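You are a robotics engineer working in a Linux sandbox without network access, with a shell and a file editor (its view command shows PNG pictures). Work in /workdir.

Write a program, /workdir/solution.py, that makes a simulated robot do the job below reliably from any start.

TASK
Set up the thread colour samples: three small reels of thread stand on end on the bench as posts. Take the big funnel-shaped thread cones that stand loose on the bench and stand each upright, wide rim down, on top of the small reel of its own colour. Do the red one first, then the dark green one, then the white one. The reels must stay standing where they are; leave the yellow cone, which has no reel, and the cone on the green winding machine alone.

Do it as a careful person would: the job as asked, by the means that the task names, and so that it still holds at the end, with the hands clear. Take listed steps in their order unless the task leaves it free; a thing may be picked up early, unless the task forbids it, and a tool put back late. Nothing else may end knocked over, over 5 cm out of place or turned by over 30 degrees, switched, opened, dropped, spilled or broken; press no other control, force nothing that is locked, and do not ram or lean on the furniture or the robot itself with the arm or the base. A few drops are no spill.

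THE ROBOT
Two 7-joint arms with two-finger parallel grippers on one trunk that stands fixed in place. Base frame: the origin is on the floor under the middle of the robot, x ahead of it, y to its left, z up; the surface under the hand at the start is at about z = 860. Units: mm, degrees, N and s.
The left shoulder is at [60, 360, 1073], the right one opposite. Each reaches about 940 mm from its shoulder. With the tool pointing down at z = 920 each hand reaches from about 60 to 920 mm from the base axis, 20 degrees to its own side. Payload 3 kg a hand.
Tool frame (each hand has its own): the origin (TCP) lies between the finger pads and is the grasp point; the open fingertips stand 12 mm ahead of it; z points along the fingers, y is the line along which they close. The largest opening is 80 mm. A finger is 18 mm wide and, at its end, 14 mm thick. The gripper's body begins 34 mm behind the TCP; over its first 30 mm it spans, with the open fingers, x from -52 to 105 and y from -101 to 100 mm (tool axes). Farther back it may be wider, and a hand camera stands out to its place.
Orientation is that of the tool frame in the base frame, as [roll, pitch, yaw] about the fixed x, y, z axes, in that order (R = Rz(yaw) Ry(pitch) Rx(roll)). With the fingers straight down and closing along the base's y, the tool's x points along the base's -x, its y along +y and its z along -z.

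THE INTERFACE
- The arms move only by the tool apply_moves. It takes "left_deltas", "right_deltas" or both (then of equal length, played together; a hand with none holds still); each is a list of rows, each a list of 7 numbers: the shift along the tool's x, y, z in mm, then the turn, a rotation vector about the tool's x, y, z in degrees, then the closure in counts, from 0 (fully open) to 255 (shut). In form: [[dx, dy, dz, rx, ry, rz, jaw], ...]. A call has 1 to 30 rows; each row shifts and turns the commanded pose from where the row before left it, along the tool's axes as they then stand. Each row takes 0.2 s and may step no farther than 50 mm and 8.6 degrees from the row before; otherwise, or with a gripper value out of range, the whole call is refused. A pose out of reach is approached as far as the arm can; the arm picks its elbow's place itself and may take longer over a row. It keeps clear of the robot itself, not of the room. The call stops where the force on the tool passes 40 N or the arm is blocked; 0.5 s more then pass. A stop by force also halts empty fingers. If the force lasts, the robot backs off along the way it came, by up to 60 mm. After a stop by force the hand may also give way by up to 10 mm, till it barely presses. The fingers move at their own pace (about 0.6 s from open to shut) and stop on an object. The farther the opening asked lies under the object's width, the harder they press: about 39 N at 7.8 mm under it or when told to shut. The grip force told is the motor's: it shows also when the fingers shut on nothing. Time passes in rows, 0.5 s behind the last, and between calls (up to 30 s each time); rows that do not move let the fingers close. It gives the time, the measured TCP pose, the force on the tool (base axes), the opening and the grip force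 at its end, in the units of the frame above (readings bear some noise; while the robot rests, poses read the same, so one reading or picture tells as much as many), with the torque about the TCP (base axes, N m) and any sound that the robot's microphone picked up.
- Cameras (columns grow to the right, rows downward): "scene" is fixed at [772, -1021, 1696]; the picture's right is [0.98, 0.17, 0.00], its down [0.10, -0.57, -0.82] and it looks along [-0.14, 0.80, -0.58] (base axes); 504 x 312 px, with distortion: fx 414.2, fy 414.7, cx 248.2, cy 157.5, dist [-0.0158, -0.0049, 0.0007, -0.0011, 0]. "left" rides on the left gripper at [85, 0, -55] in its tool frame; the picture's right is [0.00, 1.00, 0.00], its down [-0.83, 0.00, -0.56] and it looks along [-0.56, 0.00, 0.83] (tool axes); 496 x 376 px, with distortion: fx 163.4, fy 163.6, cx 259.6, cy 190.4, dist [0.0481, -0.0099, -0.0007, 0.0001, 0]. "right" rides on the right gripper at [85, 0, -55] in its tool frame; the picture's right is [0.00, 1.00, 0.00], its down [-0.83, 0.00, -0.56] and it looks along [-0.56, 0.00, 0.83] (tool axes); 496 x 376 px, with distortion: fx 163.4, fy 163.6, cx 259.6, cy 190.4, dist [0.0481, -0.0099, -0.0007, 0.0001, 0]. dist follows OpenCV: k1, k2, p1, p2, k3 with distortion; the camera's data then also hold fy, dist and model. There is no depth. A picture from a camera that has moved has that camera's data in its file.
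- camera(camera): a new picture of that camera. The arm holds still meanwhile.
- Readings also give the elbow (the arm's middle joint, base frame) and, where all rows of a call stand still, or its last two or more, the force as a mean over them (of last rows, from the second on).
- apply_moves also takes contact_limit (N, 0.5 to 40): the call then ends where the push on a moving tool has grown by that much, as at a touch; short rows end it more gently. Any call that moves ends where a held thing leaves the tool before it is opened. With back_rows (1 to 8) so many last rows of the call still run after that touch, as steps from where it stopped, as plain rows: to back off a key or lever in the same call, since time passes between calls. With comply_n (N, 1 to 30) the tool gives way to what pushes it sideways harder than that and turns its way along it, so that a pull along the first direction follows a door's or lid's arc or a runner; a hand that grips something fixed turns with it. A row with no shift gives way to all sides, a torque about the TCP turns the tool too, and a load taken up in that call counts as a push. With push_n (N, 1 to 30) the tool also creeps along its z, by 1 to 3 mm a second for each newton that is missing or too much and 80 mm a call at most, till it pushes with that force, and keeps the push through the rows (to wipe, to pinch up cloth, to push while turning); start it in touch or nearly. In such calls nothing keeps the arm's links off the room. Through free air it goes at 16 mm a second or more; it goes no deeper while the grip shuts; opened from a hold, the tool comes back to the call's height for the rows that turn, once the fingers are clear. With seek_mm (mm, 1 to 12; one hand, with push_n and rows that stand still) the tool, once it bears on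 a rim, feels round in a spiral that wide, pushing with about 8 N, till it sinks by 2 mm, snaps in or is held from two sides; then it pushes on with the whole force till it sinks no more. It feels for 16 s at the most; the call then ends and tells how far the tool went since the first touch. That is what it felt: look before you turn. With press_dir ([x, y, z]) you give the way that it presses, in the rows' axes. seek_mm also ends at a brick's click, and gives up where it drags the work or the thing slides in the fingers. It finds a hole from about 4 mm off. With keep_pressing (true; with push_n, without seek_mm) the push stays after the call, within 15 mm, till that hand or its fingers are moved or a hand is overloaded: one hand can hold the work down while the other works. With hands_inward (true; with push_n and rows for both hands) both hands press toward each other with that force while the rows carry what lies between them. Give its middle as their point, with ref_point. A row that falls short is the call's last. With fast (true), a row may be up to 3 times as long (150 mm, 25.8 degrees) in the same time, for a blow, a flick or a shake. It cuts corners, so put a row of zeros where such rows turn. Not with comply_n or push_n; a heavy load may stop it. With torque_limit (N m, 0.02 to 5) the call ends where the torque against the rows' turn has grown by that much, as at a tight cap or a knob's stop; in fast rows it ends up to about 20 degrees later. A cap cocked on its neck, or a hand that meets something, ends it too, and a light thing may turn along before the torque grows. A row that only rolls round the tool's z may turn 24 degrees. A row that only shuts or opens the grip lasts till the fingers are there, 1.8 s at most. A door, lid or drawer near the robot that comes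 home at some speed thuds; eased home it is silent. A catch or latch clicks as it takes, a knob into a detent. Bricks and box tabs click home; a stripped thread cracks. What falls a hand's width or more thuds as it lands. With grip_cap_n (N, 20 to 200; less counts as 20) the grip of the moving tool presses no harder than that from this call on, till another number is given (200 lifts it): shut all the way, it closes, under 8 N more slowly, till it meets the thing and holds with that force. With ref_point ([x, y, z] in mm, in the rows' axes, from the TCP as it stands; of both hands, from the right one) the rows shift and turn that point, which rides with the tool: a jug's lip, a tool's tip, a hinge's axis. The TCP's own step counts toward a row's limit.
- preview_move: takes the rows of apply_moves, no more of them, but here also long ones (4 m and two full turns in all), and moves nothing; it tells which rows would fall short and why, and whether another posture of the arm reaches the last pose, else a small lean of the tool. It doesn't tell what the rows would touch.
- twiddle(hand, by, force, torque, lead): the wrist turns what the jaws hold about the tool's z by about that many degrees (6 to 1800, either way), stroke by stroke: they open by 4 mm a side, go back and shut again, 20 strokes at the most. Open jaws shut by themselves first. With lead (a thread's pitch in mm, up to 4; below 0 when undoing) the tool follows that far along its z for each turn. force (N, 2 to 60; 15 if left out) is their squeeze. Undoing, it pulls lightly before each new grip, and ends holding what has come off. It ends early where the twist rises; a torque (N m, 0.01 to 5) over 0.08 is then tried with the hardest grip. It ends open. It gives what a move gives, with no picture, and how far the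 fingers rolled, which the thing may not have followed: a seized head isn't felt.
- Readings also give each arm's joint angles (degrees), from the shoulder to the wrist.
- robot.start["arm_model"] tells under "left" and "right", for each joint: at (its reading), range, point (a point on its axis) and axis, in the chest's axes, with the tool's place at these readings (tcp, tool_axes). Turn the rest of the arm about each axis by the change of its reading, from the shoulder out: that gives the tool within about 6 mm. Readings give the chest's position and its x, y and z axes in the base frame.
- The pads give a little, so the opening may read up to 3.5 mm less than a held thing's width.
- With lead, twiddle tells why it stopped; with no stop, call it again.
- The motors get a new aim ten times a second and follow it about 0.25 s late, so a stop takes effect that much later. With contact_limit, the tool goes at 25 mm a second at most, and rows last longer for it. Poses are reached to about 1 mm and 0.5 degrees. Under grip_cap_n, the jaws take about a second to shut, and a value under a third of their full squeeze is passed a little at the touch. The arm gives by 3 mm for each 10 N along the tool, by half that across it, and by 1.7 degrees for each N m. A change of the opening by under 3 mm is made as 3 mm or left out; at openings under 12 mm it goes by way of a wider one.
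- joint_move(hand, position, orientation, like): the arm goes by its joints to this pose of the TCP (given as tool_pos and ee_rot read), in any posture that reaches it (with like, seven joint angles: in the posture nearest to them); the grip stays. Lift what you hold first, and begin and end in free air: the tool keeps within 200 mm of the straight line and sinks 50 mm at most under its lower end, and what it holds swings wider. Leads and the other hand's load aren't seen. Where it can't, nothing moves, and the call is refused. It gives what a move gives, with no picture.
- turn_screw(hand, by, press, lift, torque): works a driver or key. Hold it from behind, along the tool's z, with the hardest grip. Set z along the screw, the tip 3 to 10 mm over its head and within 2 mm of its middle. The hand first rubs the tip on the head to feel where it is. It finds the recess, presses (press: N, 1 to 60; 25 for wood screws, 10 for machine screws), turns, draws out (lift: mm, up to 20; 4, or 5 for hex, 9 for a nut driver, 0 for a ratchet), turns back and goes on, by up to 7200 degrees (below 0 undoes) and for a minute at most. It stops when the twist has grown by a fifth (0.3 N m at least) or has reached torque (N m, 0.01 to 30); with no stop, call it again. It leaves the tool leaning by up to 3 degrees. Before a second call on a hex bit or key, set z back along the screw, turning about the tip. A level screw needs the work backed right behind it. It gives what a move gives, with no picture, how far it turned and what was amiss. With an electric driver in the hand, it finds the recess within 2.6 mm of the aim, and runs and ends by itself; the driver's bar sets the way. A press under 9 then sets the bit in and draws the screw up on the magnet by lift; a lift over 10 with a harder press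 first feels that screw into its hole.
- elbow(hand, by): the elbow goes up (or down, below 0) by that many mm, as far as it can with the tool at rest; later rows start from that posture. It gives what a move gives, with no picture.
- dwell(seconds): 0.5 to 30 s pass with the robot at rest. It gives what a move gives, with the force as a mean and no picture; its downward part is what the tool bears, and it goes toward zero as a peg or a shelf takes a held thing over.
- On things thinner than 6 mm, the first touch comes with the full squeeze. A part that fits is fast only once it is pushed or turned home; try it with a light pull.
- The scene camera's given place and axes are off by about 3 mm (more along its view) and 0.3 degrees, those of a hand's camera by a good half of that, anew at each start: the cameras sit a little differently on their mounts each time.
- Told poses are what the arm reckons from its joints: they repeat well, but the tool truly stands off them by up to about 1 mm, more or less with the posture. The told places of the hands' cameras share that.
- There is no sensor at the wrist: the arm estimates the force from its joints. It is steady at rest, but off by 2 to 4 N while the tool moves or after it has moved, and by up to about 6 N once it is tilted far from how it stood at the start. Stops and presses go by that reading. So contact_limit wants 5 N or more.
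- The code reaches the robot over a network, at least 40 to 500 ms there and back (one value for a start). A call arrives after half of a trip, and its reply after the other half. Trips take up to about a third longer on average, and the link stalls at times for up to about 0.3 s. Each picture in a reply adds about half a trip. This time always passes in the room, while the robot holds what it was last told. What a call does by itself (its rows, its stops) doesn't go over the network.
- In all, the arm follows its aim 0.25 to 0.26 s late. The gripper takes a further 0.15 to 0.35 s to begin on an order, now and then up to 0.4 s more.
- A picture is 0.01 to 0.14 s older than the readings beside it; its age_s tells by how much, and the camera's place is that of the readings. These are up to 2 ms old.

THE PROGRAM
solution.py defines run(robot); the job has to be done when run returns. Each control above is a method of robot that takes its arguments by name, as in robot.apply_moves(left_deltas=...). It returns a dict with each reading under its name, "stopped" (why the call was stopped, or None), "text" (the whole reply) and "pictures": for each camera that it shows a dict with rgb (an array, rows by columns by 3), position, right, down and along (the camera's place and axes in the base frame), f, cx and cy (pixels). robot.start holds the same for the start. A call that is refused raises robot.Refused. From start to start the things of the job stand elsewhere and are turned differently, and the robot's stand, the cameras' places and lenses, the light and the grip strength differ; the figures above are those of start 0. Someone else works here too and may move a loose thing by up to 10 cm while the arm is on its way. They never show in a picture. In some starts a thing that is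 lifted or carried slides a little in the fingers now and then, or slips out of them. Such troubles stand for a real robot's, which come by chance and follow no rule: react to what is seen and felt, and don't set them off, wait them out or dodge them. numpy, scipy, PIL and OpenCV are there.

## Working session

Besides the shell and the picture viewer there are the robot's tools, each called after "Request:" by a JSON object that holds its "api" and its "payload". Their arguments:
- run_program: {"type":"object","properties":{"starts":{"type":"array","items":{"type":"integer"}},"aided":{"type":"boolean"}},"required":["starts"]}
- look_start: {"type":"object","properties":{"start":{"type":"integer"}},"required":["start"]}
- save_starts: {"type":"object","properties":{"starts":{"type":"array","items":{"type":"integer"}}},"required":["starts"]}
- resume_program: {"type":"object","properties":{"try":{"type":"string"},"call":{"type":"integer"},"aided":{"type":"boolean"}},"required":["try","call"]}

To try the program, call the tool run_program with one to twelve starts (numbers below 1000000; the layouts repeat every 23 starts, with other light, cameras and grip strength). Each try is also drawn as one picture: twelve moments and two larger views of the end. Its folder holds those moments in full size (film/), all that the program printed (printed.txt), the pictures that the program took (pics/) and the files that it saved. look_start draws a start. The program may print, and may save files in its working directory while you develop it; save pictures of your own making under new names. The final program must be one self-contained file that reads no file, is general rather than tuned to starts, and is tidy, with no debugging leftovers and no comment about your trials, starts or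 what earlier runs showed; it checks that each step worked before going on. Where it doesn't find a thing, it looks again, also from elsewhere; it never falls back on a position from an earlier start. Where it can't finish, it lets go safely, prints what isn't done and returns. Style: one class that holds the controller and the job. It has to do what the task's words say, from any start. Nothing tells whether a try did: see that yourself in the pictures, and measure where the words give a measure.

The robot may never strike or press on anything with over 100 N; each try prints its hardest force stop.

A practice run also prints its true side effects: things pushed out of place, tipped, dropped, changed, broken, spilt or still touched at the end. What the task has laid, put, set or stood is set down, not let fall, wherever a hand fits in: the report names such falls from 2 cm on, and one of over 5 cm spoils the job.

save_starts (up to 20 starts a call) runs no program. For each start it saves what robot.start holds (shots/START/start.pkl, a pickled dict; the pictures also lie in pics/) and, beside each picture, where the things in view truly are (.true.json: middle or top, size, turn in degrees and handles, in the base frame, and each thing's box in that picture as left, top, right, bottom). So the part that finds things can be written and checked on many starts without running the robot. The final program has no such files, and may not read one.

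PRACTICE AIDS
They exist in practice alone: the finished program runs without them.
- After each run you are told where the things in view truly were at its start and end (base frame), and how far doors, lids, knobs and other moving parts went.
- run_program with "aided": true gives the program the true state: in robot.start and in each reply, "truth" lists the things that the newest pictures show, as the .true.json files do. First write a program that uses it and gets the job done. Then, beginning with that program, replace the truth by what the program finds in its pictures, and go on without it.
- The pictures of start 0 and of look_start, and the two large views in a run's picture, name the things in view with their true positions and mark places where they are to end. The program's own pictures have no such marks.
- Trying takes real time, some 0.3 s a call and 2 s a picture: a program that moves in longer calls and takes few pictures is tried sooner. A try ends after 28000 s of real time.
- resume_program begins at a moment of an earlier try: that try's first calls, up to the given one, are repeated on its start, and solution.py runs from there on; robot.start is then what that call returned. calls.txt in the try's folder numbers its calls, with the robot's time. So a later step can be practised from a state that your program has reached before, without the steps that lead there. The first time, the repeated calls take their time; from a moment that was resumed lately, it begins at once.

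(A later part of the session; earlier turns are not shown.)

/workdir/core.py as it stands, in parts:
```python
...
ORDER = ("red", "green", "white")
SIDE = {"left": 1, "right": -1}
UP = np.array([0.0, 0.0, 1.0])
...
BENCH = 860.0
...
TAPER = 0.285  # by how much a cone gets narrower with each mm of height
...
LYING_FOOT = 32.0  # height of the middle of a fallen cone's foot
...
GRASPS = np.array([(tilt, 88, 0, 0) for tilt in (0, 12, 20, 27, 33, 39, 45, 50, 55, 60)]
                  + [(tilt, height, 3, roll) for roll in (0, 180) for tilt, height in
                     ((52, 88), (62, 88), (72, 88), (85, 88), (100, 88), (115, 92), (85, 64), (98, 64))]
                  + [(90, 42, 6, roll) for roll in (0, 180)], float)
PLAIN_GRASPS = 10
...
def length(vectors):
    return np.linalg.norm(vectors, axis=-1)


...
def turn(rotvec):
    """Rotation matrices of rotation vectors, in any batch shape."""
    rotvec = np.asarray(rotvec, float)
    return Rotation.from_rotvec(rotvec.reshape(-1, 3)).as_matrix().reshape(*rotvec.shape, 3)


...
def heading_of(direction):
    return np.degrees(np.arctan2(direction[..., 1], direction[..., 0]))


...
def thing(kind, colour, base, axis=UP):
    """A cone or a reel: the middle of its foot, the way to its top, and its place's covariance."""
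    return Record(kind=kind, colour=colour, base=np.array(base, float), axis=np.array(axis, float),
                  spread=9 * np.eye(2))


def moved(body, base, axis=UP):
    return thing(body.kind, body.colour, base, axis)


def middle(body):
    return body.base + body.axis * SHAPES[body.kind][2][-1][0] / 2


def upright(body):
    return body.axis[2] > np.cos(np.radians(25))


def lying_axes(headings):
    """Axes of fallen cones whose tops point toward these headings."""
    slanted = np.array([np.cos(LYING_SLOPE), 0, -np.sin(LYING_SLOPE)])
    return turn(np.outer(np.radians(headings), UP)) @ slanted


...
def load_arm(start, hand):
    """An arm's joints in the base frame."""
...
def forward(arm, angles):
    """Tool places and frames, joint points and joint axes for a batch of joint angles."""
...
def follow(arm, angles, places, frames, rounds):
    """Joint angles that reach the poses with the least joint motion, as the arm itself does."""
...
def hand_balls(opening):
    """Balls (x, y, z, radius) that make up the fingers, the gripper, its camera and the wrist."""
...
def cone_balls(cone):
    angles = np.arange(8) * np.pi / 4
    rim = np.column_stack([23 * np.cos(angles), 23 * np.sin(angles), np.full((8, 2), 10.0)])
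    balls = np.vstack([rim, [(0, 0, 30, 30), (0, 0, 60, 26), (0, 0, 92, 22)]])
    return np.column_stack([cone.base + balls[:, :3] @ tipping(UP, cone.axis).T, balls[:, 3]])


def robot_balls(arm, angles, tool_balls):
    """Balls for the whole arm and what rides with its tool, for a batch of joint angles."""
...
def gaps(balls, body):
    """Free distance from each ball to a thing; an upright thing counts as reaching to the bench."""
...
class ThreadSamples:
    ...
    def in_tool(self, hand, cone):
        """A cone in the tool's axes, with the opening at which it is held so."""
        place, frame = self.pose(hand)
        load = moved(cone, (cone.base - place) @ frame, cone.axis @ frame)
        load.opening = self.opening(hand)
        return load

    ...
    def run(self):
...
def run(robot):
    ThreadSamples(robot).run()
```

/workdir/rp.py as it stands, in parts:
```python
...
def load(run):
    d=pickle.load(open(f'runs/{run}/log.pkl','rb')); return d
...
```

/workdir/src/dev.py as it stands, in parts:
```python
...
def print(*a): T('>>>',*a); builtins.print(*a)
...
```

```bash
cd /workdir; cat > sim.py <<'E'
"""kinematic fake robot: truth instead of vision"""
import pickle, json, sys, time, traceback, copy
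import numpy as np
from core import *
import core
np.set_printoptions(precision=1, suppress=True, linewidth=220)
YELLOW={}
def layout(n):
    start=pickle.load(open(f'shots/{n}/start.pkl','rb'))
    tr=json.load(open(f'shots/{n}/pics/000_scene.true.json'))
    tr=tr['things'] if isinstance(tr,dict) and 'things' in tr else tr
    tr=[t for t in tr if t['name'] in('thread cone','reel of thread')]
    keys=[(k,c) for c in ORDER for k in('cone','reel')]+[('cone','yellow')]
    return start,{k:thing(*k,[*t['centre'][:2],BENCH]) for k,t in zip(keys,tr)}
class Sim:
    class Refused(Exception): pass
    def __init__(s,start,things,verbose=False):
        s.start=start; s.things=things; s.arms={h:load_arm(start,h) for h in SIDE}
        s.q={h:np.array([start[f'{h}_joint angles']],float) for h in SIDE}
        s.w=dict.fromkeys(SIDE,80.); s.held=None; s.clock=0; s.minfree=(999,None); s.notes=[]; s.verbose=verbose; s.jm=0
        s.swing=0
    def pose(s,h):
        p,f,_,_=forward(s.arms[h],s.q[h]); return p[0],f[0]
    def read(s,stopped=None):
        r=dict(stopped=stopped,clock=s.clock)
        for h in SIDE:
            p,f=s.pose(h); r[f'{h}_tool_pos']=p.tolist(); r[f'{h}_ee_rot']=Rotation.from_matrix(f).as_euler('xyz',degrees=True).tolist()
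            r[f'{h}_joint angles']=s.q[h][0].tolist(); r[f'{h}_gripper_width']=s.w[h]
        return r
    def joint_move(s,hand,position,orientation,like):
        s.q[hand]=np.array([like]); s.clock+=3; s.jm+=1; return s.read()
    def lowest(s,c):
        sin=np.sqrt(max(0,1-c.axis[2]**2))
        return min(c.base[2]+h*c.axis[2]-r*sin for h,r in((0,33),(114,17)))
    def apply_moves(s,left_deltas=None,right_deltas=None,contact_limit=None):
        h='left' if left_deltas else 'right'; rows=left_deltas or right_deltas; arm=s.arms[h]
        assert 1<=len(rows)<=30
        p,f=s.pose(h); s.clock+=0.7
        for row in rows:
            row=np.array(row,float); s.clock+=0.2
            assert length(row[:3])<=50 and length(row[3:6])<=8.6,row
            p=p+f@row[:3]; f=f@turn(np.radians(row[3:6]))
            old=s.q[h]
            s.q[h]=np.clip(follow(arm,s.q[h],p[None],f[None],5),arm.low,arm.high)
            pp,ff=s.pose(h)
            if length(pp-p)>5: s.notes.append(f'short {length(pp-p):.0f} q{s.q[h][0].round()}')
            if row[6]>100 and s.w[h]>79:
                s.clock+=1; s.w[h]=0
                for k,c in s.things.items():
                    hh=(pp-c.base)@c.axis
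                    if k[0]=='cone' and length(pp-c.base-hh*c.axis)<10 and 0<hh<114:
                        s.w[h]=69.5-TAPER*hh; s.held=(h,k,(c.base-pp)@ff,c.axis@ff); s.pending=0 if upright(c) else s.swing
            if row[6]<100 and s.w[h]<79:
                s.w[h]=80; s.clock+=1
                if s.held and s.held[0]==h:
                    c=s.things[s.held[1]]; s.held=None
                    if upright(c): c.axis=UP.copy(); c.base[2]=BENCH+60*(c.base[2]>890)
                    else: c.axis=lying_axes(heading_of(c.axis))[0]; c.base[2]=BENCH+LYING_FOOT
            tool=hand_balls(s.w[h]); skip=None
            if s.held and s.held[0]==h:
                _,k,b,a=s.held; skip=k
                c=thing(*k,pp+ff@b,ff@a); reel=s.things.get(('reel',k[1]))
                floor=BENCH+60*(length((c.base-reel.base)[:2])<40)
                if s.lowest(c)<floor-0.5 and s.lowest(c)<s.lowest(s.things[k])-0.05:
                    s.q[h]=old
                    if not contact_limit: s.notes.append('BUMP')
                    return s.read('contact')
                if s.pending and s.lowest(c)>BENCH+15:
                    R=turn([0,np.radians(s.pending),0]); sign=1 if (ff@R@b)[2]<(ff@b)[2] else -1
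                    R=turn([0,sign*np.radians(s.pending),0]); s.held=(h,k,R@b,R@a); s.pending=0
                s.things[k]=c
                for kk,o in s.things.items():
                    if kk!=k and kk!=('reel',k[1]):
                        g=gaps(cone_balls(c),o).min()
                        if g<s.minfree[0]: s.minfree=g,('load',kk,round(s.clock))
            balls=robot_balls(arm,s.q[h],tool)[0]
            for kk,o in s.things.items():
                if kk==skip: continue
                g=gaps(balls[6:] if kk[0]=='cone' and length(middle(o)-pp)<80 else balls,o).min()
                if g<s.minfree[0]: s.minfree=g,('arm',kk,round(s.clock),int(gaps(balls,o).argmin()))
            g=(balls[:,2]-balls[:,3]-BENCH).min()
            if g<s.minfree[0]: s.minfree=g,('bench',round(s.clock))
            o='left' if h=='right' else 'right'; ob=robot_balls(s.arms[o],s.q[o],hand_balls(s.w[o]))[0]
            g=(cdist(balls[:,:3],ob[:,:3])-balls[:,3:]-ob[:,3]).min()
            if g<s.minfree[0]: s.minfree=g,('self',round(s.clock))
        if s.verbose: r=s.read(); print(f"  {s.clock:6.1f} {h[0]} rows {len(rows)} {np.array(r[h+'_tool_pos'])} {np.array(r[h+'_ee_rot'])} q{s.q[h][0].round().astype(int).tolist()} w{s.w[h]:.0f}")
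        return s.read()
class Blind(ThreadSamples):
    def __init__(s,robot):
        super().__init__(robot); s.plans=[]
        x,y=s.cells[...,0],s.cells[...,1]
        s.bare=(y>-270)&(y<190)&(x>500)&(x<1040)
    def update(s,cameras):
        s.robot.clock+=0.35*len(cameras)
        for k,b in s.robot.things.items():
            if s.carrier and k==('cone',s.load.colour): s.load=s.in_tool(s.carrier,b)
            else: s.things[k]=moved(b,b.base,b.axis); s.missing.discard(k)
    def plan(s,cone,goal):
        t=time.time(); r=super().plan(cone,goal); g=GRASPS[r.index[1]]
        s.plans.append(f"{cone.colour[0]}{'' if upright(cone) else 'L'}:{r.hand[0]}{g[0]:.0f}"+(f"/{g[1]:.0f}/{g[3]:.0f}" if r.index[1]>=PLAIN_GRASPS else '')+('' if r.stop is goal else '>via'+('' if upright(r.stop) else 'L'))+(f'({time.time()-t:.0f}s)' if time.time()-t>1.5 else ''))
        if s.robot.verbose: print('PLAN',s.plans[-1],r.heading,r.stop.base)
        return r
def trial(n,verbose=False,prep=None):
    start,things=layout(n); sim=Sim(start,things,verbose); job=Blind(sim); msgs=[]
    if prep: prep(sim,job)
    core.print=(lambda *a:(msgs.append(a[0]),verbose and print(*a)))
    t=time.time()
    try: job.run()
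    except Exception: msgs.append(traceback.format_exc())
    ok=all(length(things['cone',c].base-things['reel',c].base-60*UP)<6 for c in ORDER)
    return ok,f"{n} {'OK' if ok else 'FAIL'} clock {sim.clock:.0f} cpu {time.time()-t:.0f} jm{sim.jm} free {sim.minfree[0]:.0f}{sim.minfree[1]} {' '.join(job.plans)} {sorted(set(m for m in msgs if not m.startswith('All')))} {sim.notes[:3]}"
if __name__=='__main__':
    v='-v' in sys.argv
    for n in [int(a) for a in sys.argv[1:] if a!='-v'] or range(23): print(trial(n,v)[1],flush=True)
E
export OMP_NUM_THREADS=1 OPENBLAS_NUM_THREADS=1; python3 sim.py 0 -v
```

```text
     1.5 l rows 4 [ 600.4  165.3 1169.8] [-180.    10.   165.1] q[12, -4, 7, 111, 0, 63, 5] w80
     3.4 r rows 6 [ 600. -165. 1170.] [ 180.   10. -165.] q[9, -4, 11, 111, 0, 63, 5] w80
     6.0 r rows 4 [ 730. -170. 1150.] [-180.    5. -155.] q[8, 23, 10, 77, -3, 75, -7] w80
     7.5 l rows 4 [ 730.  170. 1150.] [180.   5. 155.] q[11, 23, 6, 77, -2, 75, -8] w80
    10.4 l rows 6 [ 540.  190. 1130.] [180.  15. 140.] q[10, -16, 7, 131, 10, 51, -28] w80
    12.3 r rows 6 [ 540. -190. 1130.] [-180.   15. -140.] q[6, -16, 11, 131, 11, 51, -29] w80
    15.2 l rows 6 [ 700.  300. 1170.] [180.  15. 110.] q[5, 11, -4, 92, 15, 72, -73] w80
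    17.1 r rows 6 [ 700. -300. 1170.] [-180.   15. -110.] q[1, 11, 1, 92, 14, 72, -72] w80
    20.9 l rows 10 [ 640.  330. 1220.] [ 180.    0. -180.] q[10, 4, -7, 92, 0, 84, 3] w80
    23.6 r rows 10 [ 640. -330. 1220.] [180.   0. 180.] q[5, 4, -3, 92, 0, 84, 3] w80
At the outset: cannot find the yellow cone.
PLAN r:r33 21.80404816963818 [855.  -7. 920.]
    26.7 l rows 7 [ 560.  400. 1200.] [180.  15. 135.] q[8, -17, -15, 121, 8, 67, -54] w80
    30.4 r rows 15 [ 674.   51. 1006.] [-180.    33.  -158.2] q[29, 26, 4, 104, -24, 19, 32] w80
    31.7 r rows 1 [674.  51. 993.] [ 180.    33.  -158.2] q[30, 27, 4, 105, -25, 18, 33] w80
    34.4 r rows 10 [674.  51. 948.] [ 180.    33.  -158.2] q[32, 31, 1, 105, -28, 13, 36] w80
    36.6 r rows 1 [674.  51. 948.] [ 180.    33.  -158.2] q[32, 31, 1, 105, -28, 13, 36] w44
    38.0 r rows 3 [674.  51. 973.] [-180.    33.  -158.2] q[30, 29, 2, 105, -27, 15, 34] w44
    41.5 r rows 14 [ 855.   -7. 1033.] [-180.    33.  -156.1] q[16, 51, 13, 60, -14, 37, 6] w44
    43.5 r rows 3 [ 855.   -7. 1018.] [-180.    33.  -156.1] q[16, 51, 13, 61, -14, 36, 6] w44
    48.9 r rows 1 [ 855.    -7.  1007.6] [-180.    33.  -156.1] q[16, 52, 12, 62, -14, 35, 7] w80
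    50.6 r rows 5 [ 855.    -7.  1065.6] [ 180.    33.  -156.1] q[16, 49, 13, 57, -14, 41, 6] w80
PLAN g:r20 22.904542037858832 [ 842. -106.  920.]
    54.1 r rows 12 [ 562. -148. 1006.] [ 180.    20.  -157.1] q[4, -3, 19, 139, 2, 23, -2] w80
    55.3 r rows 1 [ 562. -148.  993.] [ 180.    20.  -157.1] q[4, -1, 19, 140, 1, 21, -1] w80
    58.0 r rows 10 [ 562. -148.  948.] [ 180.    20.  -157.1] q[4, 5, 19, 141, -5, 15, 3] w80
    60.3 r rows 1 [ 562. -148.  948.] [ 180.    20.  -157.1] q[4, 5, 19, 141, -5, 15, 3] w44
    61.6 r rows 3 [ 562. -148.  973.] [ 180.    20.  -157.1] q[3, 1, 19, 141, -1, 18, 1] w44
    65.9 r rows 18 [ 842. -106. 1033.] [ 180.   20. -150.] q[7, 45, 16, 64, -9, 52, -9] w44
    67.9 r rows 3 [ 842. -106. 1018.] [ 180.   20. -150.] q[7, 46, 16, 65, -9, 51, -9] w44
    73.3 r rows 1 [ 842.  -106.  1007.6] [ 180.   20. -150.] q[7, 46, 16, 66, -9, 49, -9] w80
    75.0 r rows 5 [ 842.  -106.  1065.6] [ 180.   20. -150.] q[7, 45, 16, 60, -9, 57, -9] w80
PLAN w:r20 43.16269009875073 [ 872. -235.  920.]
    79.1 r rows 15 [ 541.   91. 1006.] [ 180.    20.  -136.8] q[19, 16, 25, 115, -13, 30, 9] w80
    80.3 r rows 1 [541.  91. 993.] [ 180.    20.  -136.8] q[19, 18, 25, 116, -14, 29, 9] w80
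    83.0 r rows 10 [541.  91. 948.] [ 180.    20.  -136.8] q[21, 22, 22, 117, -18, 23, 12] w80
    85.3 r rows 1 [541.  91. 948.] [ 180.    20.  -136.8] q[21, 22, 22, 117, -18, 23, 12] w44
    86.6 r rows 3 [541.  91. 973.] [ 180.    20.  -136.8] q[20, 19, 24, 117, -16, 26, 11] w44
    91.7 r rows 22 [ 872. -235. 1033.] [-180.    20.  -141.2] q[-4, 48, 19, 60, -4, 57, -31] w44
    93.7 r rows 3 [ 872. -235. 1018.] [-180.    20.  -141.2] q[-4, 48, 19, 62, -4, 55, -31] w44
    99.1 r rows 1 [ 872.  -235.  1007.6] [ 180.    20.  -141.2] q[-4, 48, 19, 63, -4, 54, -31] w80
   100.8 r rows 5 [ 872.  -235.  1065.6] [-180.    20.  -141.2] q[-4, 47, 19, 56, -4, 61, -30] w80
   104.1 r rows 11 [ 600. -165. 1170.] [ 180.   10. -165.] q[-1, -4, 21, 111, 1, 63, 4] w80
   106.2 l rows 7 [ 600.  165. 1170.] [-180.   10.  165.] q[14, -4, 6, 111, 0, 63, 5] w80
All three cones stand on their reels.
0 OK clock 107 cpu 6 jm0 free -1('arm', ('cone', 'red'), 49, 10) r:r33 g:r20 w:r20 ['At the outset: cannot find the yellow cone.'] []
```

```bash
cd /workdir; python3 - <<'E'
import json
for n in range(23):
    out=[]
    for cam in('scene','left','right'):
        tr=json.load(open(f'shots/{n}/pics/000_{cam}.true.json'))
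        tr=tr['things'] if isinstance(tr,dict) and 'things' in tr else tr
        out.append(''.join(t['name'][0] for t in tr))
        if cam=='scene': c=[t['centre'][:2] for t in tr if t['name']=='thread cone']
    print(n,out,c)
E
```

```text
0 ['trtrtrcb', 'trtrtrcb', 'trtrtrcb'] [[674.0, 51.0], [562.0, -148.0], [541.0, 91.0]]
1 ['trtrtrb', 'trtrtrb', 'trtrtrb'] [[733.0, -40.0], [649.0, -211.0], [549.0, 40.0]]
2 ['trtrtrc', 'trtrtrc', 'trtrtrc'] [[918.0, -27.0], [687.0, -182.0], [652.0, -34.0]]
3 ['trtrtr', 'trtrtr', 'trtrtr'] [[631.0, -43.0], [618.0, -182.0], [539.0, 73.0]]
4 ['trtrtrcb', 'trtrtrcb', 'trtrtrcb'] [[649.0, -62.0], [540.0, -187.0], [560.0, 93.0]]
5 ['trtrtrcbt', 'trtrtrcbt', 'trtrtrcbt'] [[620.0, -53.0], [675.0, -177.0], [625.0, 71.0], [926.0, 50.0]]
6 ['trtrtrc', 'trtrtrc', 'trtrtrc'] [[594.0, -52.0], [772.0, -190.0], [781.0, 158.0]]
7 ['trtrtr', 'trtrtr', 'trtrtr'] [[630.0, -70.0], [656.0, 29.0], [576.0, 180.0]]
8 ['trtrtrcb', 'trtrtrcb', 'trtrtrcb'] [[545.0, 81.0], [863.0, -32.0], [587.0, -19.0]]
9 ['trtrtrc', 'trtrtrc', 'trtrtrc'] [[847.0, -157.0], [600.0, -96.0], [592.0, 130.0]]
10 ['trtrtr', 'trtrtr', 'trtrtr'] [[724.0, -105.0], [560.0, -147.0], [607.0, 64.0]]
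11 ['trtrtrb', 'trtrtrb', 'trtrtrb'] [[723.0, 158.0], [647.0, -164.0], [567.0, 98.0]]
12 ['trtrtrcb', 'trtrtrcb', 'trtrtrcb'] [[598.0, 42.0], [557.0, -126.0], [584.0, 141.0]]
13 ['trtrtrb', 'trtrtrb', 'trtrtrb'] [[595.0, -57.0], [663.0, -168.0], [536.0, 105.0]]
14 ['trtrtrb', 'trtrtrb', 'trtrtrb'] [[589.0, -151.0], [696.0, -176.0], [707.0, 136.0]]
15 ['trtrtrc', 'trtrtrc', 'trtrtrc'] [[783.0, -130.0], [666.0, -191.0], [658.0, 108.0]]
16 ['trtrtrbc', 'trtrtrbc', 'trtrtrbc'] [[821.0, 116.0], [610.0, -141.0], [678.0, 159.0]]
17 ['trtrtrc', 'trtrtrc', 'trtrtrc'] [[779.0, 107.0], [625.0, -159.0], [629.0, 73.0]]
18 ['trtrtrb', 'trtrtrb', 'trtrtrb'] [[911.0, 56.0], [678.0, -155.0], [795.0, 150.0]]
19 ['trtrtrcb', 'trtrtrcb', 'trtrtrcb'] [[766.0, 67.0], [664.0, -172.0], [607.0, 43.0]]
20 ['trtrtr', 'trtrtr', 'trtrtr'] [[648.0, -65.0], [595.0, -167.0], [626.0, 157.0]]
21 ['trtrtrct', 'trtrtrct', 'trtrtrct'] [[726.0, -55.0], [540.0, -140.0], [615.0, 19.0], [849.0, 0.0]]
22 ['trtrtrbc', 'trtrtrbc', 'trtrtrbc'] [[586.0, 115.0], [535.0, -149.0], [771.0, 87.0]]
```

View /workdir/start0/pics/000_scene.png

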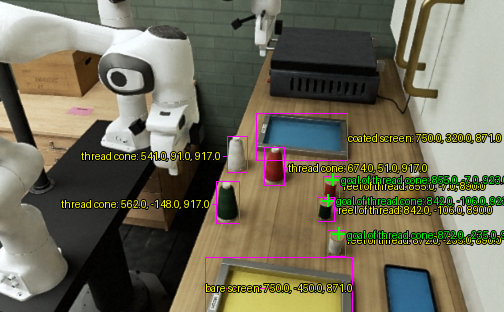

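```bash
cd /workdir; python3 - <<'E'
import pickle
for n in range(6):
    d=pickle.load(open(f'runs/005_start{n}/log.pkl','rb'))
    seen={}
    for e in d['log']:
        for t in e['truth']:
            if t['name'] not in('reel of thread',): seen.setdefault((t['name'],)+((tuple(round(x,-1) for x in t['centre'][:2])) if t['name']!='thread cone' else ()),0)
    print(n,list(seen), [t['centre'] for t in d['log'][0]['truth'] if t['name']=='thread cone'],[t['centre'] for t in d['start']['truth'] if t['name']=='thread cone'])
    print([ (k,v['base'].round()) for k,v in d['log'][-1]['things'].items() if k[1]=='yellow'])
E
cat mont.py | head -30
```

```text
0 [('thread cone',), ('coated screen', 750.0, 320.0), ('bare screen', 750.0, -450.0)] [[674.0, 51.0, 917.0], [562.0, -148.0, 917.0], [541.0, 91.0, 917.0]] [[674.0, 51.0, 917.0], [562.0, -148.0, 917.0], [541.0, 91.0, 917.0]]
[(('cone', 'yellow'), array([1088.,    2.,  860.]))]
1 [('thread cone',), ('coated screen', 750.0, 320.0), ('bare screen', 750.0, -450.0), ('emulsion tray', 1050.0, -350.0), ('exposure unit power switch', 570.0, 670.0), ('coating pad', 1050.0, -550.0)] [[733.0, -40.0, 917.0], [649.0, -211.0, 917.0], [549.0, 40.0, 917.0]] [[733.0, -40.0, 917.0], [649.0, -211.0, 917.0], [549.0, 40.0, 917.0]]
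[(('cone', 'yellow'), array([961., -31., 860.]))]
2 [('thread cone',), ('coated screen', 800.0, 370.0), ('bare screen', 800.0, -400.0), ('emulsion tray', 1100.0, -300.0), ('cardboard core', 630.0, -700.0)] [[918.0, -27.0, 917.0], [687.0, -182.0, 917.0], [652.0, -34.0, 917.0]] [[918.0, -27.0, 917.0], [687.0, -182.0, 917.0], [652.0, -34.0, 917.0]]
[(('cone', 'yellow'), array([1012.,   12.,  860.]))]
3 [('thread cone',), ('coated screen', 750.0, 370.0), ('bare screen', 750.0, -400.0), ('cardboard core', 580.0, -700.0), ('exposure unit power switch', 570.0, 720.0), ('emulsion tray', 1050.0, -300.0)] [[631.0, -43.0, 917.0], [618.0, -182.0, 917.0], [539.0, 73.0, 917.0], [855.0, 50.0, 917.0]] [[631.0, -43.0, 917.0], [618.0, -182.0, 917.0], [539.0, 73.0, 917.0]]
[(('cone', 'yellow'), array([857.,  47., 860.]))]
4 [('thread cone',), ('coated screen', 750.0, 320.0), ('bare screen', 750.0, -450.0), ('emulsion tray', 1050.0, -350.0)] [[649.0, -62.0, 917.0], [540.0, -187.0, 917.0], [560.0, 93.0, 917.0]] [[649.0, -62.0, 917.0], [540.0, -187.0, 917.0], [560.0, 93.0, 917.0]]
[(('cone', 'yellow'), array([961.,  36., 860.]))]
5 [('thread cone',), ('coated screen', 750.0, 370.0), ('bare screen', 750.0, -400.0), ('cardboard core', 580.0, -700.0), ('emulsion tray', 1050.0, -300.0)] [[620.0, -53.0, 917.0], [675.0, -177.0, 917.0], [625.0, 71.0, 917.0], [926.0, 50.0, 917.0]] [[620.0, -53.0, 917.0], [675.0, -177.0, 917.0], [625.0, 71.0, 917.0], [926.0, 50.0, 917.0]]
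[(('cone', 'yellow'), array([925.,  51., 860.]))]
import sys,glob,os
from PIL import Image, ImageDraw
def mont(files,out,cols=3,S=1.0):
    w,h=int(504*S),int(376*S)
    W=Image.new('RGB',(w*cols,h*((len(files)+cols-1)//cols)))
    for i,f in enumerate(files):
        im=Image.open(f).convert('RGB'); im=im.resize((int(im.width*S),int(im.height*S)),Image.BICUBIC)
        ImageDraw.Draw(im).text((5,5),os.path.basename(f),fill=(255,0,255)); W.paste(im,(w*(i%cols),h*(i//cols)))
    W.save(out)
if __name__=='__main__':
    mont(sys.argv[1:],'v/m.png')
```

```bash
cd /workdir; python3 - <<'E'
s=open('sim.py').read()
s=s.replace("    return start,{k:thing(*k,[*t['centre'][:2],BENCH]) for k,t in zip(keys,tr)}",
"""    things={k:thing(*k,[*t['centre'][:2],BENCH]) for k,t in zip(keys,tr)}
    if ('cone','yellow') not in things: things['cone','yellow']=thing('cone','yellow',{0:[1088,2],1:[961,-31],2:[1012,12],3:[855,50],4:[961,36]}.get(n,[1060,20])+[BENCH])
    return start,things""")
s=s.replace("g=gaps(balls[6:] if kk[0]=='cone' and length(middle(o)-pp)<80 else balls,o).min()","g=99 if kk[0]=='cone' and length((middle(o)-pp)[:2])<45 and kk[1]==s.colour else gaps(balls,o).min()")
s=s.replace("s.swing=0","s.swing=0; s.colour=None").replace("t=time.time(); r=super().plan(cone,goal)","s.robot.colour=cone.colour; t=time.time(); r=super().plan(cone,goal)")
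open('sim.py','w').write(s)
E
export OMP_NUM_THREADS=1 OPENBLAS_NUM_THREADS=1; python3 sim.py $(seq 0 11) > /tmp/a.txt & python3 sim.py $(seq 12 22) > /tmp/b.txt; wait; cat /tmp/a.txt /tmp/b.txt
```

```text
0 OK clock 84 cpu 4 jm0 free 31('arm', ('cone', 'white'), 13, 19) r:r33 g:r20 w:r20 [] []
1 OK clock 87 cpu 4 jm0 free 37('arm', ('cone', 'green'), 58, 0) r:l20 g:r20 w:r20 [] []
2 OK clock 116 cpu 6 jm0 free 20('arm', ('cone', 'white'), 13, 31) r:r45>via r:l27 g:l27 w:r27 [] []
3 OK clock 85 cpu 4 jm0 free 16('load', ('cone', 'red'), 52) r:l20 g:r20 w:r20 [] []
4 OK clock 90 cpu 5 jm1 free 30('arm', ('cone', 'red'), 59, 3) r:l20 g:r33 w:r20 [] []
5 OK clock 88 cpu 5 jm0 free 21('load', ('reel', 'green'), 18) r:l20 g:r20 w:r27 [] []
6 OK clock 87 cpu 4 jm0 free 12('load', ('cone', 'green'), 70) r:l20 g:r20 w:r39 [] []
7 OK clock 86 cpu 4 jm0 free 13('load', ('cone', 'red'), 39) r:r20 g:r39 w:r20 [] []
8 OK clock 86 cpu 5 jm0 free 31('arm', ('cone', 'green'), 57, 3) r:l27 g:r27 w:r27 [] []
9 OK clock 116 cpu 7 jm0 free 11('arm', ('cone', 'green'), 105, 18) r:r20>via r:l50 g:r20 w:r39 [] []
10 OK clock 82 cpu 4 jm0 free 28('arm', ('cone', 'red'), 30, 0) r:r33 g:r20 w:r20 [] []
11 OK clock 85 cpu 4 jm0 free 26('load', ('cone', 'red'), 63) r:l20 g:r20 w:r27 [] []
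12 OK clock 96 cpu 4 jm1 free 8('load', ('cone', 'green'), 77) r:l20 g:l20 w:r20 [] []
13 OK clock 90 cpu 4 jm0 free 13('load', ('cone', 'green'), 75) r:l20 g:l20 w:r12 [] []
14 OK clock 92 cpu 5 jm0 free 13('arm', ('cone', 'green'), 68, 15) r:l20 g:r20 w:l39 [] []
15 OK clock 99 cpu 5 jm1 free 22('load', ('cone', 'green'), 73) r:r20 g:l20 w:r27 [] []
16 OK clock 89 cpu 5 jm1 free 23('load', ('cone', 'green'), 74) r:l39 g:r20 w:r20 [] []
17 OK clock 91 cpu 5 jm1 free 14('load', ('cone', 'green'), 72) r:l33 g:r20 w:r39 [] []
18 OK clock 94 cpu 5 jm1 free 21('arm', ('cone', 'white'), 19, 22) r:l45 g:r39 w:l33 [] []
19 OK clock 86 cpu 4 jm0 free 37('arm', ('cone', 'red'), 29, 0) r:l20 g:r27 w:r20 [] []
20 OK clock 91 cpu 4 jm1 free 17('load', ('cone', 'red'), 69) r:l20 g:r27 w:r45 [] []
21 OK clock 85 cpu 4 jm0 free 30('arm', ('cone', 'green'), 67, 22) r:r20 g:r20 w:r12 [] []
22 OK clock 85 cpu 4 jm0 free 33('arm', ('cone', 'green'), 59, 0) r:l27 g:r33 w:r20 [] []
```

```bash
cd /workdir; cat > mc.py <<'E'
from sim import *
def make(seed):
    rng=np.random.default_rng(seed); n=seed%23; info={}
    def prep(sim,job):
        th=sim.things; i=rng.integers(3); col=ORDER[i]
        for c in ORDER[:i]: th['cone',c].base=th['reel',c].base+60*UP; job.seated.add(c)
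        a,b=th['cone',col].base,th['reel',col].base
        while True:
            p=a+(b-a)*rng.random()+np.r_[rng.normal(0,70,2),0]
            ax=lying_axes(rng.uniform(0,360,1))[0]
            c=thing('cone',col,p+LYING_FOOT*UP-50*ax*[1,1,0],ax)
            if p[0]>520 and -250<p[1]<170 and min(gaps(cone_balls(c),o).min() for k,o in th.items() if k!=('cone',col))>0: break
        th['cone',col]=c; sim.swing=rng.choice([0,8,15,25]); info.update(p=p.round(),h=round(heading_of(ax)),sw=sim.swing,gap=round(min(gaps(cone_balls(c),o).min() for k,o in th.items() if k!=('cone',col))))
    return n,prep,info
if __name__=='__main__':
    v='-v' in sys.argv
    for seed in [int(a) for a in sys.argv[1:] if a!='-v']:
        n,prep,info=make(seed); ok,s=trial(n,v,prep)
        print(f"s{seed}",info['p'][:2],'h',info['h'],'sw',info['sw'],'gap',info['gap'],s,flush=True)
E
export OMP_NUM_THREADS=1 OPENBLAS_NUM_THREADS=1; nohup python3 mc.py $(seq 0 59) > /tmp/mc1.txt 2>&1 &
```

```text
(no output)
```

Request:
{"api": "run_program", "payload": {"starts": [0,2,4,5], "aided": true}}

```text
start 0: the program ran to its end; ended at 95 s after 66 calls; force stops 0; side effects: none; picture: runs/006_start0/film.png
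truly, at the start (base frame, mm): thread cone middle [674.0, 51.0, 917.0], turned -128.0 degrees; reel of thread middle [855.0, -7.0, 890.0], turned 132.0 degrees; thread cone middle [562.0, -148.0, 917.0], turned 1.0 degrees; reel of thread middle [842.0, -106.0, 890.0], turned 20.0 degrees; thread cone middle [541.0, 91.0, 917.0], turned 81.0 degrees; reel of thread middle [872.0, -235.0, 890.0], turned -166.0 degrees; coated screen middle [750.0, 320.0, 871.0], turned -90.0 degrees; bare screen middle [750.0, -450.0, 871.0], turned -90.0 degrees
truly, at the end (base frame, mm): thread cone middle [854.0, -7.0, 977.0], turned -134.0 degrees; reel of thread middle [855.0, -7.0, 890.0], turned 132.0 degrees; thread cone middle [841.0, -105.0, 977.0], turned 8.0 degrees; reel of thread middle [842.0, -106.0, 890.0], turned 20.0 degrees; thread cone middle [872.0, -233.0, 977.0], turned 77.0 degrees; reel of thread middle [872.0, -235.0, 890.0], turned -166.0 degrees; coated screen middle [750.0, 320.0, 871.0], turned -90.0 degrees; bare screen middle [750.0, -450.0, 871.0], turned -90.0 degrees
truly, parts that move: exposure unit power switch slides from 0 (shut) to 16 (open) mm: -0 at the start, -0 to -0 on the way, -0 at the end
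PLAN 4s red up right [33. 88.  0.  0.] head 22 cpu 0.1
PLAN 11s red up right [33. 88.  0.  0.] head 33 cpu 0.1
PLAN 14s red up right [33. 88.  0.  0.] head 32 cpu 0.1
PLAN 36s green up right [20. 88.  0.  0.] head 23 cpu 0.1
PLAN 61s white up right [20. 88.  0.  0.] head 43 cpu 0.1
All three cones stand on their reels.
cpu 7.6 clock 94.6

start 2: the program ran to its end; ended at 152 s after 94 calls; force stops 0; side effects: none; picture: runs/006_start2/film.png
truly, at the start (base frame, mm): thread cone middle [918.0, -27.0, 917.0], turned -168.0 degrees; reel of thread middle [896.0, 148.0, 890.0], turned -52.0 degrees; thread cone middle [687.0, -182.0, 917.0], turned -79.0 degrees; reel of thread middle [834.0, 23.0, 890.0], turned 70.0 degrees; thread cone middle [652.0, -34.0, 917.0], turned 110.0 degrees; reel of thread middle [877.0, -121.0, 890.0], turned 95.0 degrees; coated screen middle [800.0, 370.0, 871.0], turned -90.0 degrees
truly, at the end (base frame, mm): thread cone middle [896.0, 148.0, 977.0], turned -163.0 degrees; reel of thread middle [896.0, 148.0, 890.0], turned -52.0 degrees; thread cone middle [834.0, 23.0, 977.0], turned -55.0 degrees; reel of thread middle [834.0, 23.0, 890.0], turned 70.0 degrees; thread cone middle [878.0, -119.0, 977.0], turned 110.0 degrees; reel of thread middle [877.0, -121.0, 890.0], turned 95.0 degrees; coated screen middle [800.0, 370.0, 871.0], turned -90.0 degrees; bare screen middle [800.0, -400.0, 871.0], turned -90.0 degrees
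PLAN 3s red up right [45. 88.  0.  0.] head 27 via [790. 170. 860.] up cpu 1.1
STOP 22.6 stopped in row 4 (right hand): the held thing left the tool; the commanded pose 
The red cone: the cone slipped out of the fingers.
PLAN 26s red up right [45. 88.  0.  0.] head 27 via [790. 170. 860.] up cpu 1.2
PLAN 55s red up left [27. 88.  0.  0.] head -15 cpu 0.1
PLAN 85s green up left [27. 88.  0.  0.] head -41 cpu 0.1
PLAN 112s white up right [27. 88.  0.  0.] head 29 cpu 0.1
All three cones stand on their reels.
cpu 11.9 clock 150.1

start 4: the program ran to its end; ended at 127 s after 69 calls; force stops 0; side effects: none; picture: runs/006_start4/film.png
truly, at the start (base frame, mm): thread cone middle [649.0, -62.0, 917.0], turned -20.0 degrees; reel of thread middle [715.0, 88.0, 890.0], turned 100.0 degrees; thread cone middle [540.0, -187.0, 917.0], turned 83.0 degrees; reel of thread middle [881.0, -60.0, 890.0], turned 147.0 degrees; thread cone middle [560.0, 93.0, 917.0], turned -117.0 degrees; reel of thread middle [774.0, -172.0, 890.0], turned 52.0 degrees; coated screen middle [750.0, 320.0, 871.0], turned -90.0 degrees; bare screen middle [750.0, -450.0, 871.0], turned -90.0 degrees
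truly, at the end (base frame, mm): thread cone middle [715.0, 88.0, 977.0], turned -20.0 degrees; reel of thread middle [715.0, 88.0, 890.0], turned 100.0 degrees; thread cone middle [879.0, -59.0, 977.0], turned 83.0 degrees; reel of thread middle [881.0, -60.0, 890.0], turned 147.0 degrees; thread cone middle [775.0, -169.0, 977.0], turned -124.0 degrees; reel of thread middle [774.0, -172.0, 890.0], turned 52.0 degrees; coated screen middle [750.0, 320.0, 871.0], turned -90.0 degrees; bare screen middle [750.0, -450.0, 871.0], turned -90.0 degrees
truly, parts that move: exposure unit power switch slides from 0 (shut) to 16 (open) mm: -0 at the start, -0 to -0 on the way, -0 at the end
PLAN 4s red up left [20. 88.  0.  0.] head -36 cpu 0.1
PLAN 14s red up right [20. 88.  0.  0.] head 33 cpu 0.1
PLAN 52s green up right [33. 88.  0.  0.] head 20 cpu 0.1
PLAN 84s white up right [20. 88.  0.  0.] head 42 cpu 0.1
All three cones stand on their reels.
cpu 8.5 clock 124.8

start 5: the program ran to its end; ended at 159 s after 119 calls; force stops 0; side effects: none; picture: runs/006_start5/film.png
truly, at the start (base frame, mm): thread cone middle [620.0, -53.0, 917.0], turned 19.0 degrees; reel of thread middle [850.0, 144.0, 890.0], turned 34.0 degrees; thread cone middle [675.0, -177.0, 917.0], turned -129.0 degrees; reel of thread middle [729.0, 2.0, 890.0], turned -91.0 degrees; thread cone middle [625.0, 71.0, 917.0], turned 10.0 degrees; reel of thread middle [864.0, -44.0, 890.0], turned -15.0 degrees; coated screen middle [750.0, 370.0, 871.0], turned -90.0 degrees; bare screen middle [750.0, -400.0, 871.0], turned -90.0 degrees; thread cone middle [926.0, 50.0, 917.0], turned 180.0 degrees
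truly, at the end (base frame, mm): thread cone middle [849.0, 144.0, 977.0], turned 16.0 degrees; reel of thread middle [850.0, 144.0, 890.0], turned 34.0 degrees; thread cone middle [727.0, 3.0, 977.0], turned -129.0 degrees; reel of thread middle [729.0, 2.0, 890.0], turned -91.0 degrees; thread cone middle [862.0, -44.0, 977.0], turned 127.0 degrees; reel of thread middle [864.0, -44.0, 890.0], turned -15.0 degrees; coated screen middle [750.0, 372.0, 871.0], turned -91.0 degrees; bare screen middle [750.0, -400.0, 871.0], turned -90.0 degrees; thread cone middle [926.0, 50.0, 917.0], turned 180.0 degrees
truly, parts that move: exposure unit power switch slides from 0 (shut) to 16 (open) mm: -0 at the start, -0 to -0 on the way, -0 at the end
PLAN 4s red up left [20. 88.  0.  0.] head -56 cpu 0.1
The red cone: the cone slid too far in the fingers.
PLAN 26s red up left [20. 88.  0.  0.] head -56 cpu 0.1
PLAN 50s green up right [20. 88.  0.  0.] head 17 cpu 0.1
PLAN 76s white up right [27. 88.  0.  0.] head 31 cpu 0.1
STOP 87.9 stopped in row 5 (right hand): the held thing left the tool; the commanded pose 
The white cone: the cone slipped out of the fingers.
PLAN 91s white LYING right [62. 88.  3.  0.] head 149 cpu 0.2
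PLAN 104s white LYING right [52. 88.  3.  0.] head 149 cpu 0.2
PLAN 114s white LYING right [55. 88.  0.  0.] head 149 cpu 0.2
PLAN 124s white LYING right [72. 88.  3.  0.] head 149 cpu 0.2
All three cones stand on their reels.
cpu 13.1 clock 158.7
```

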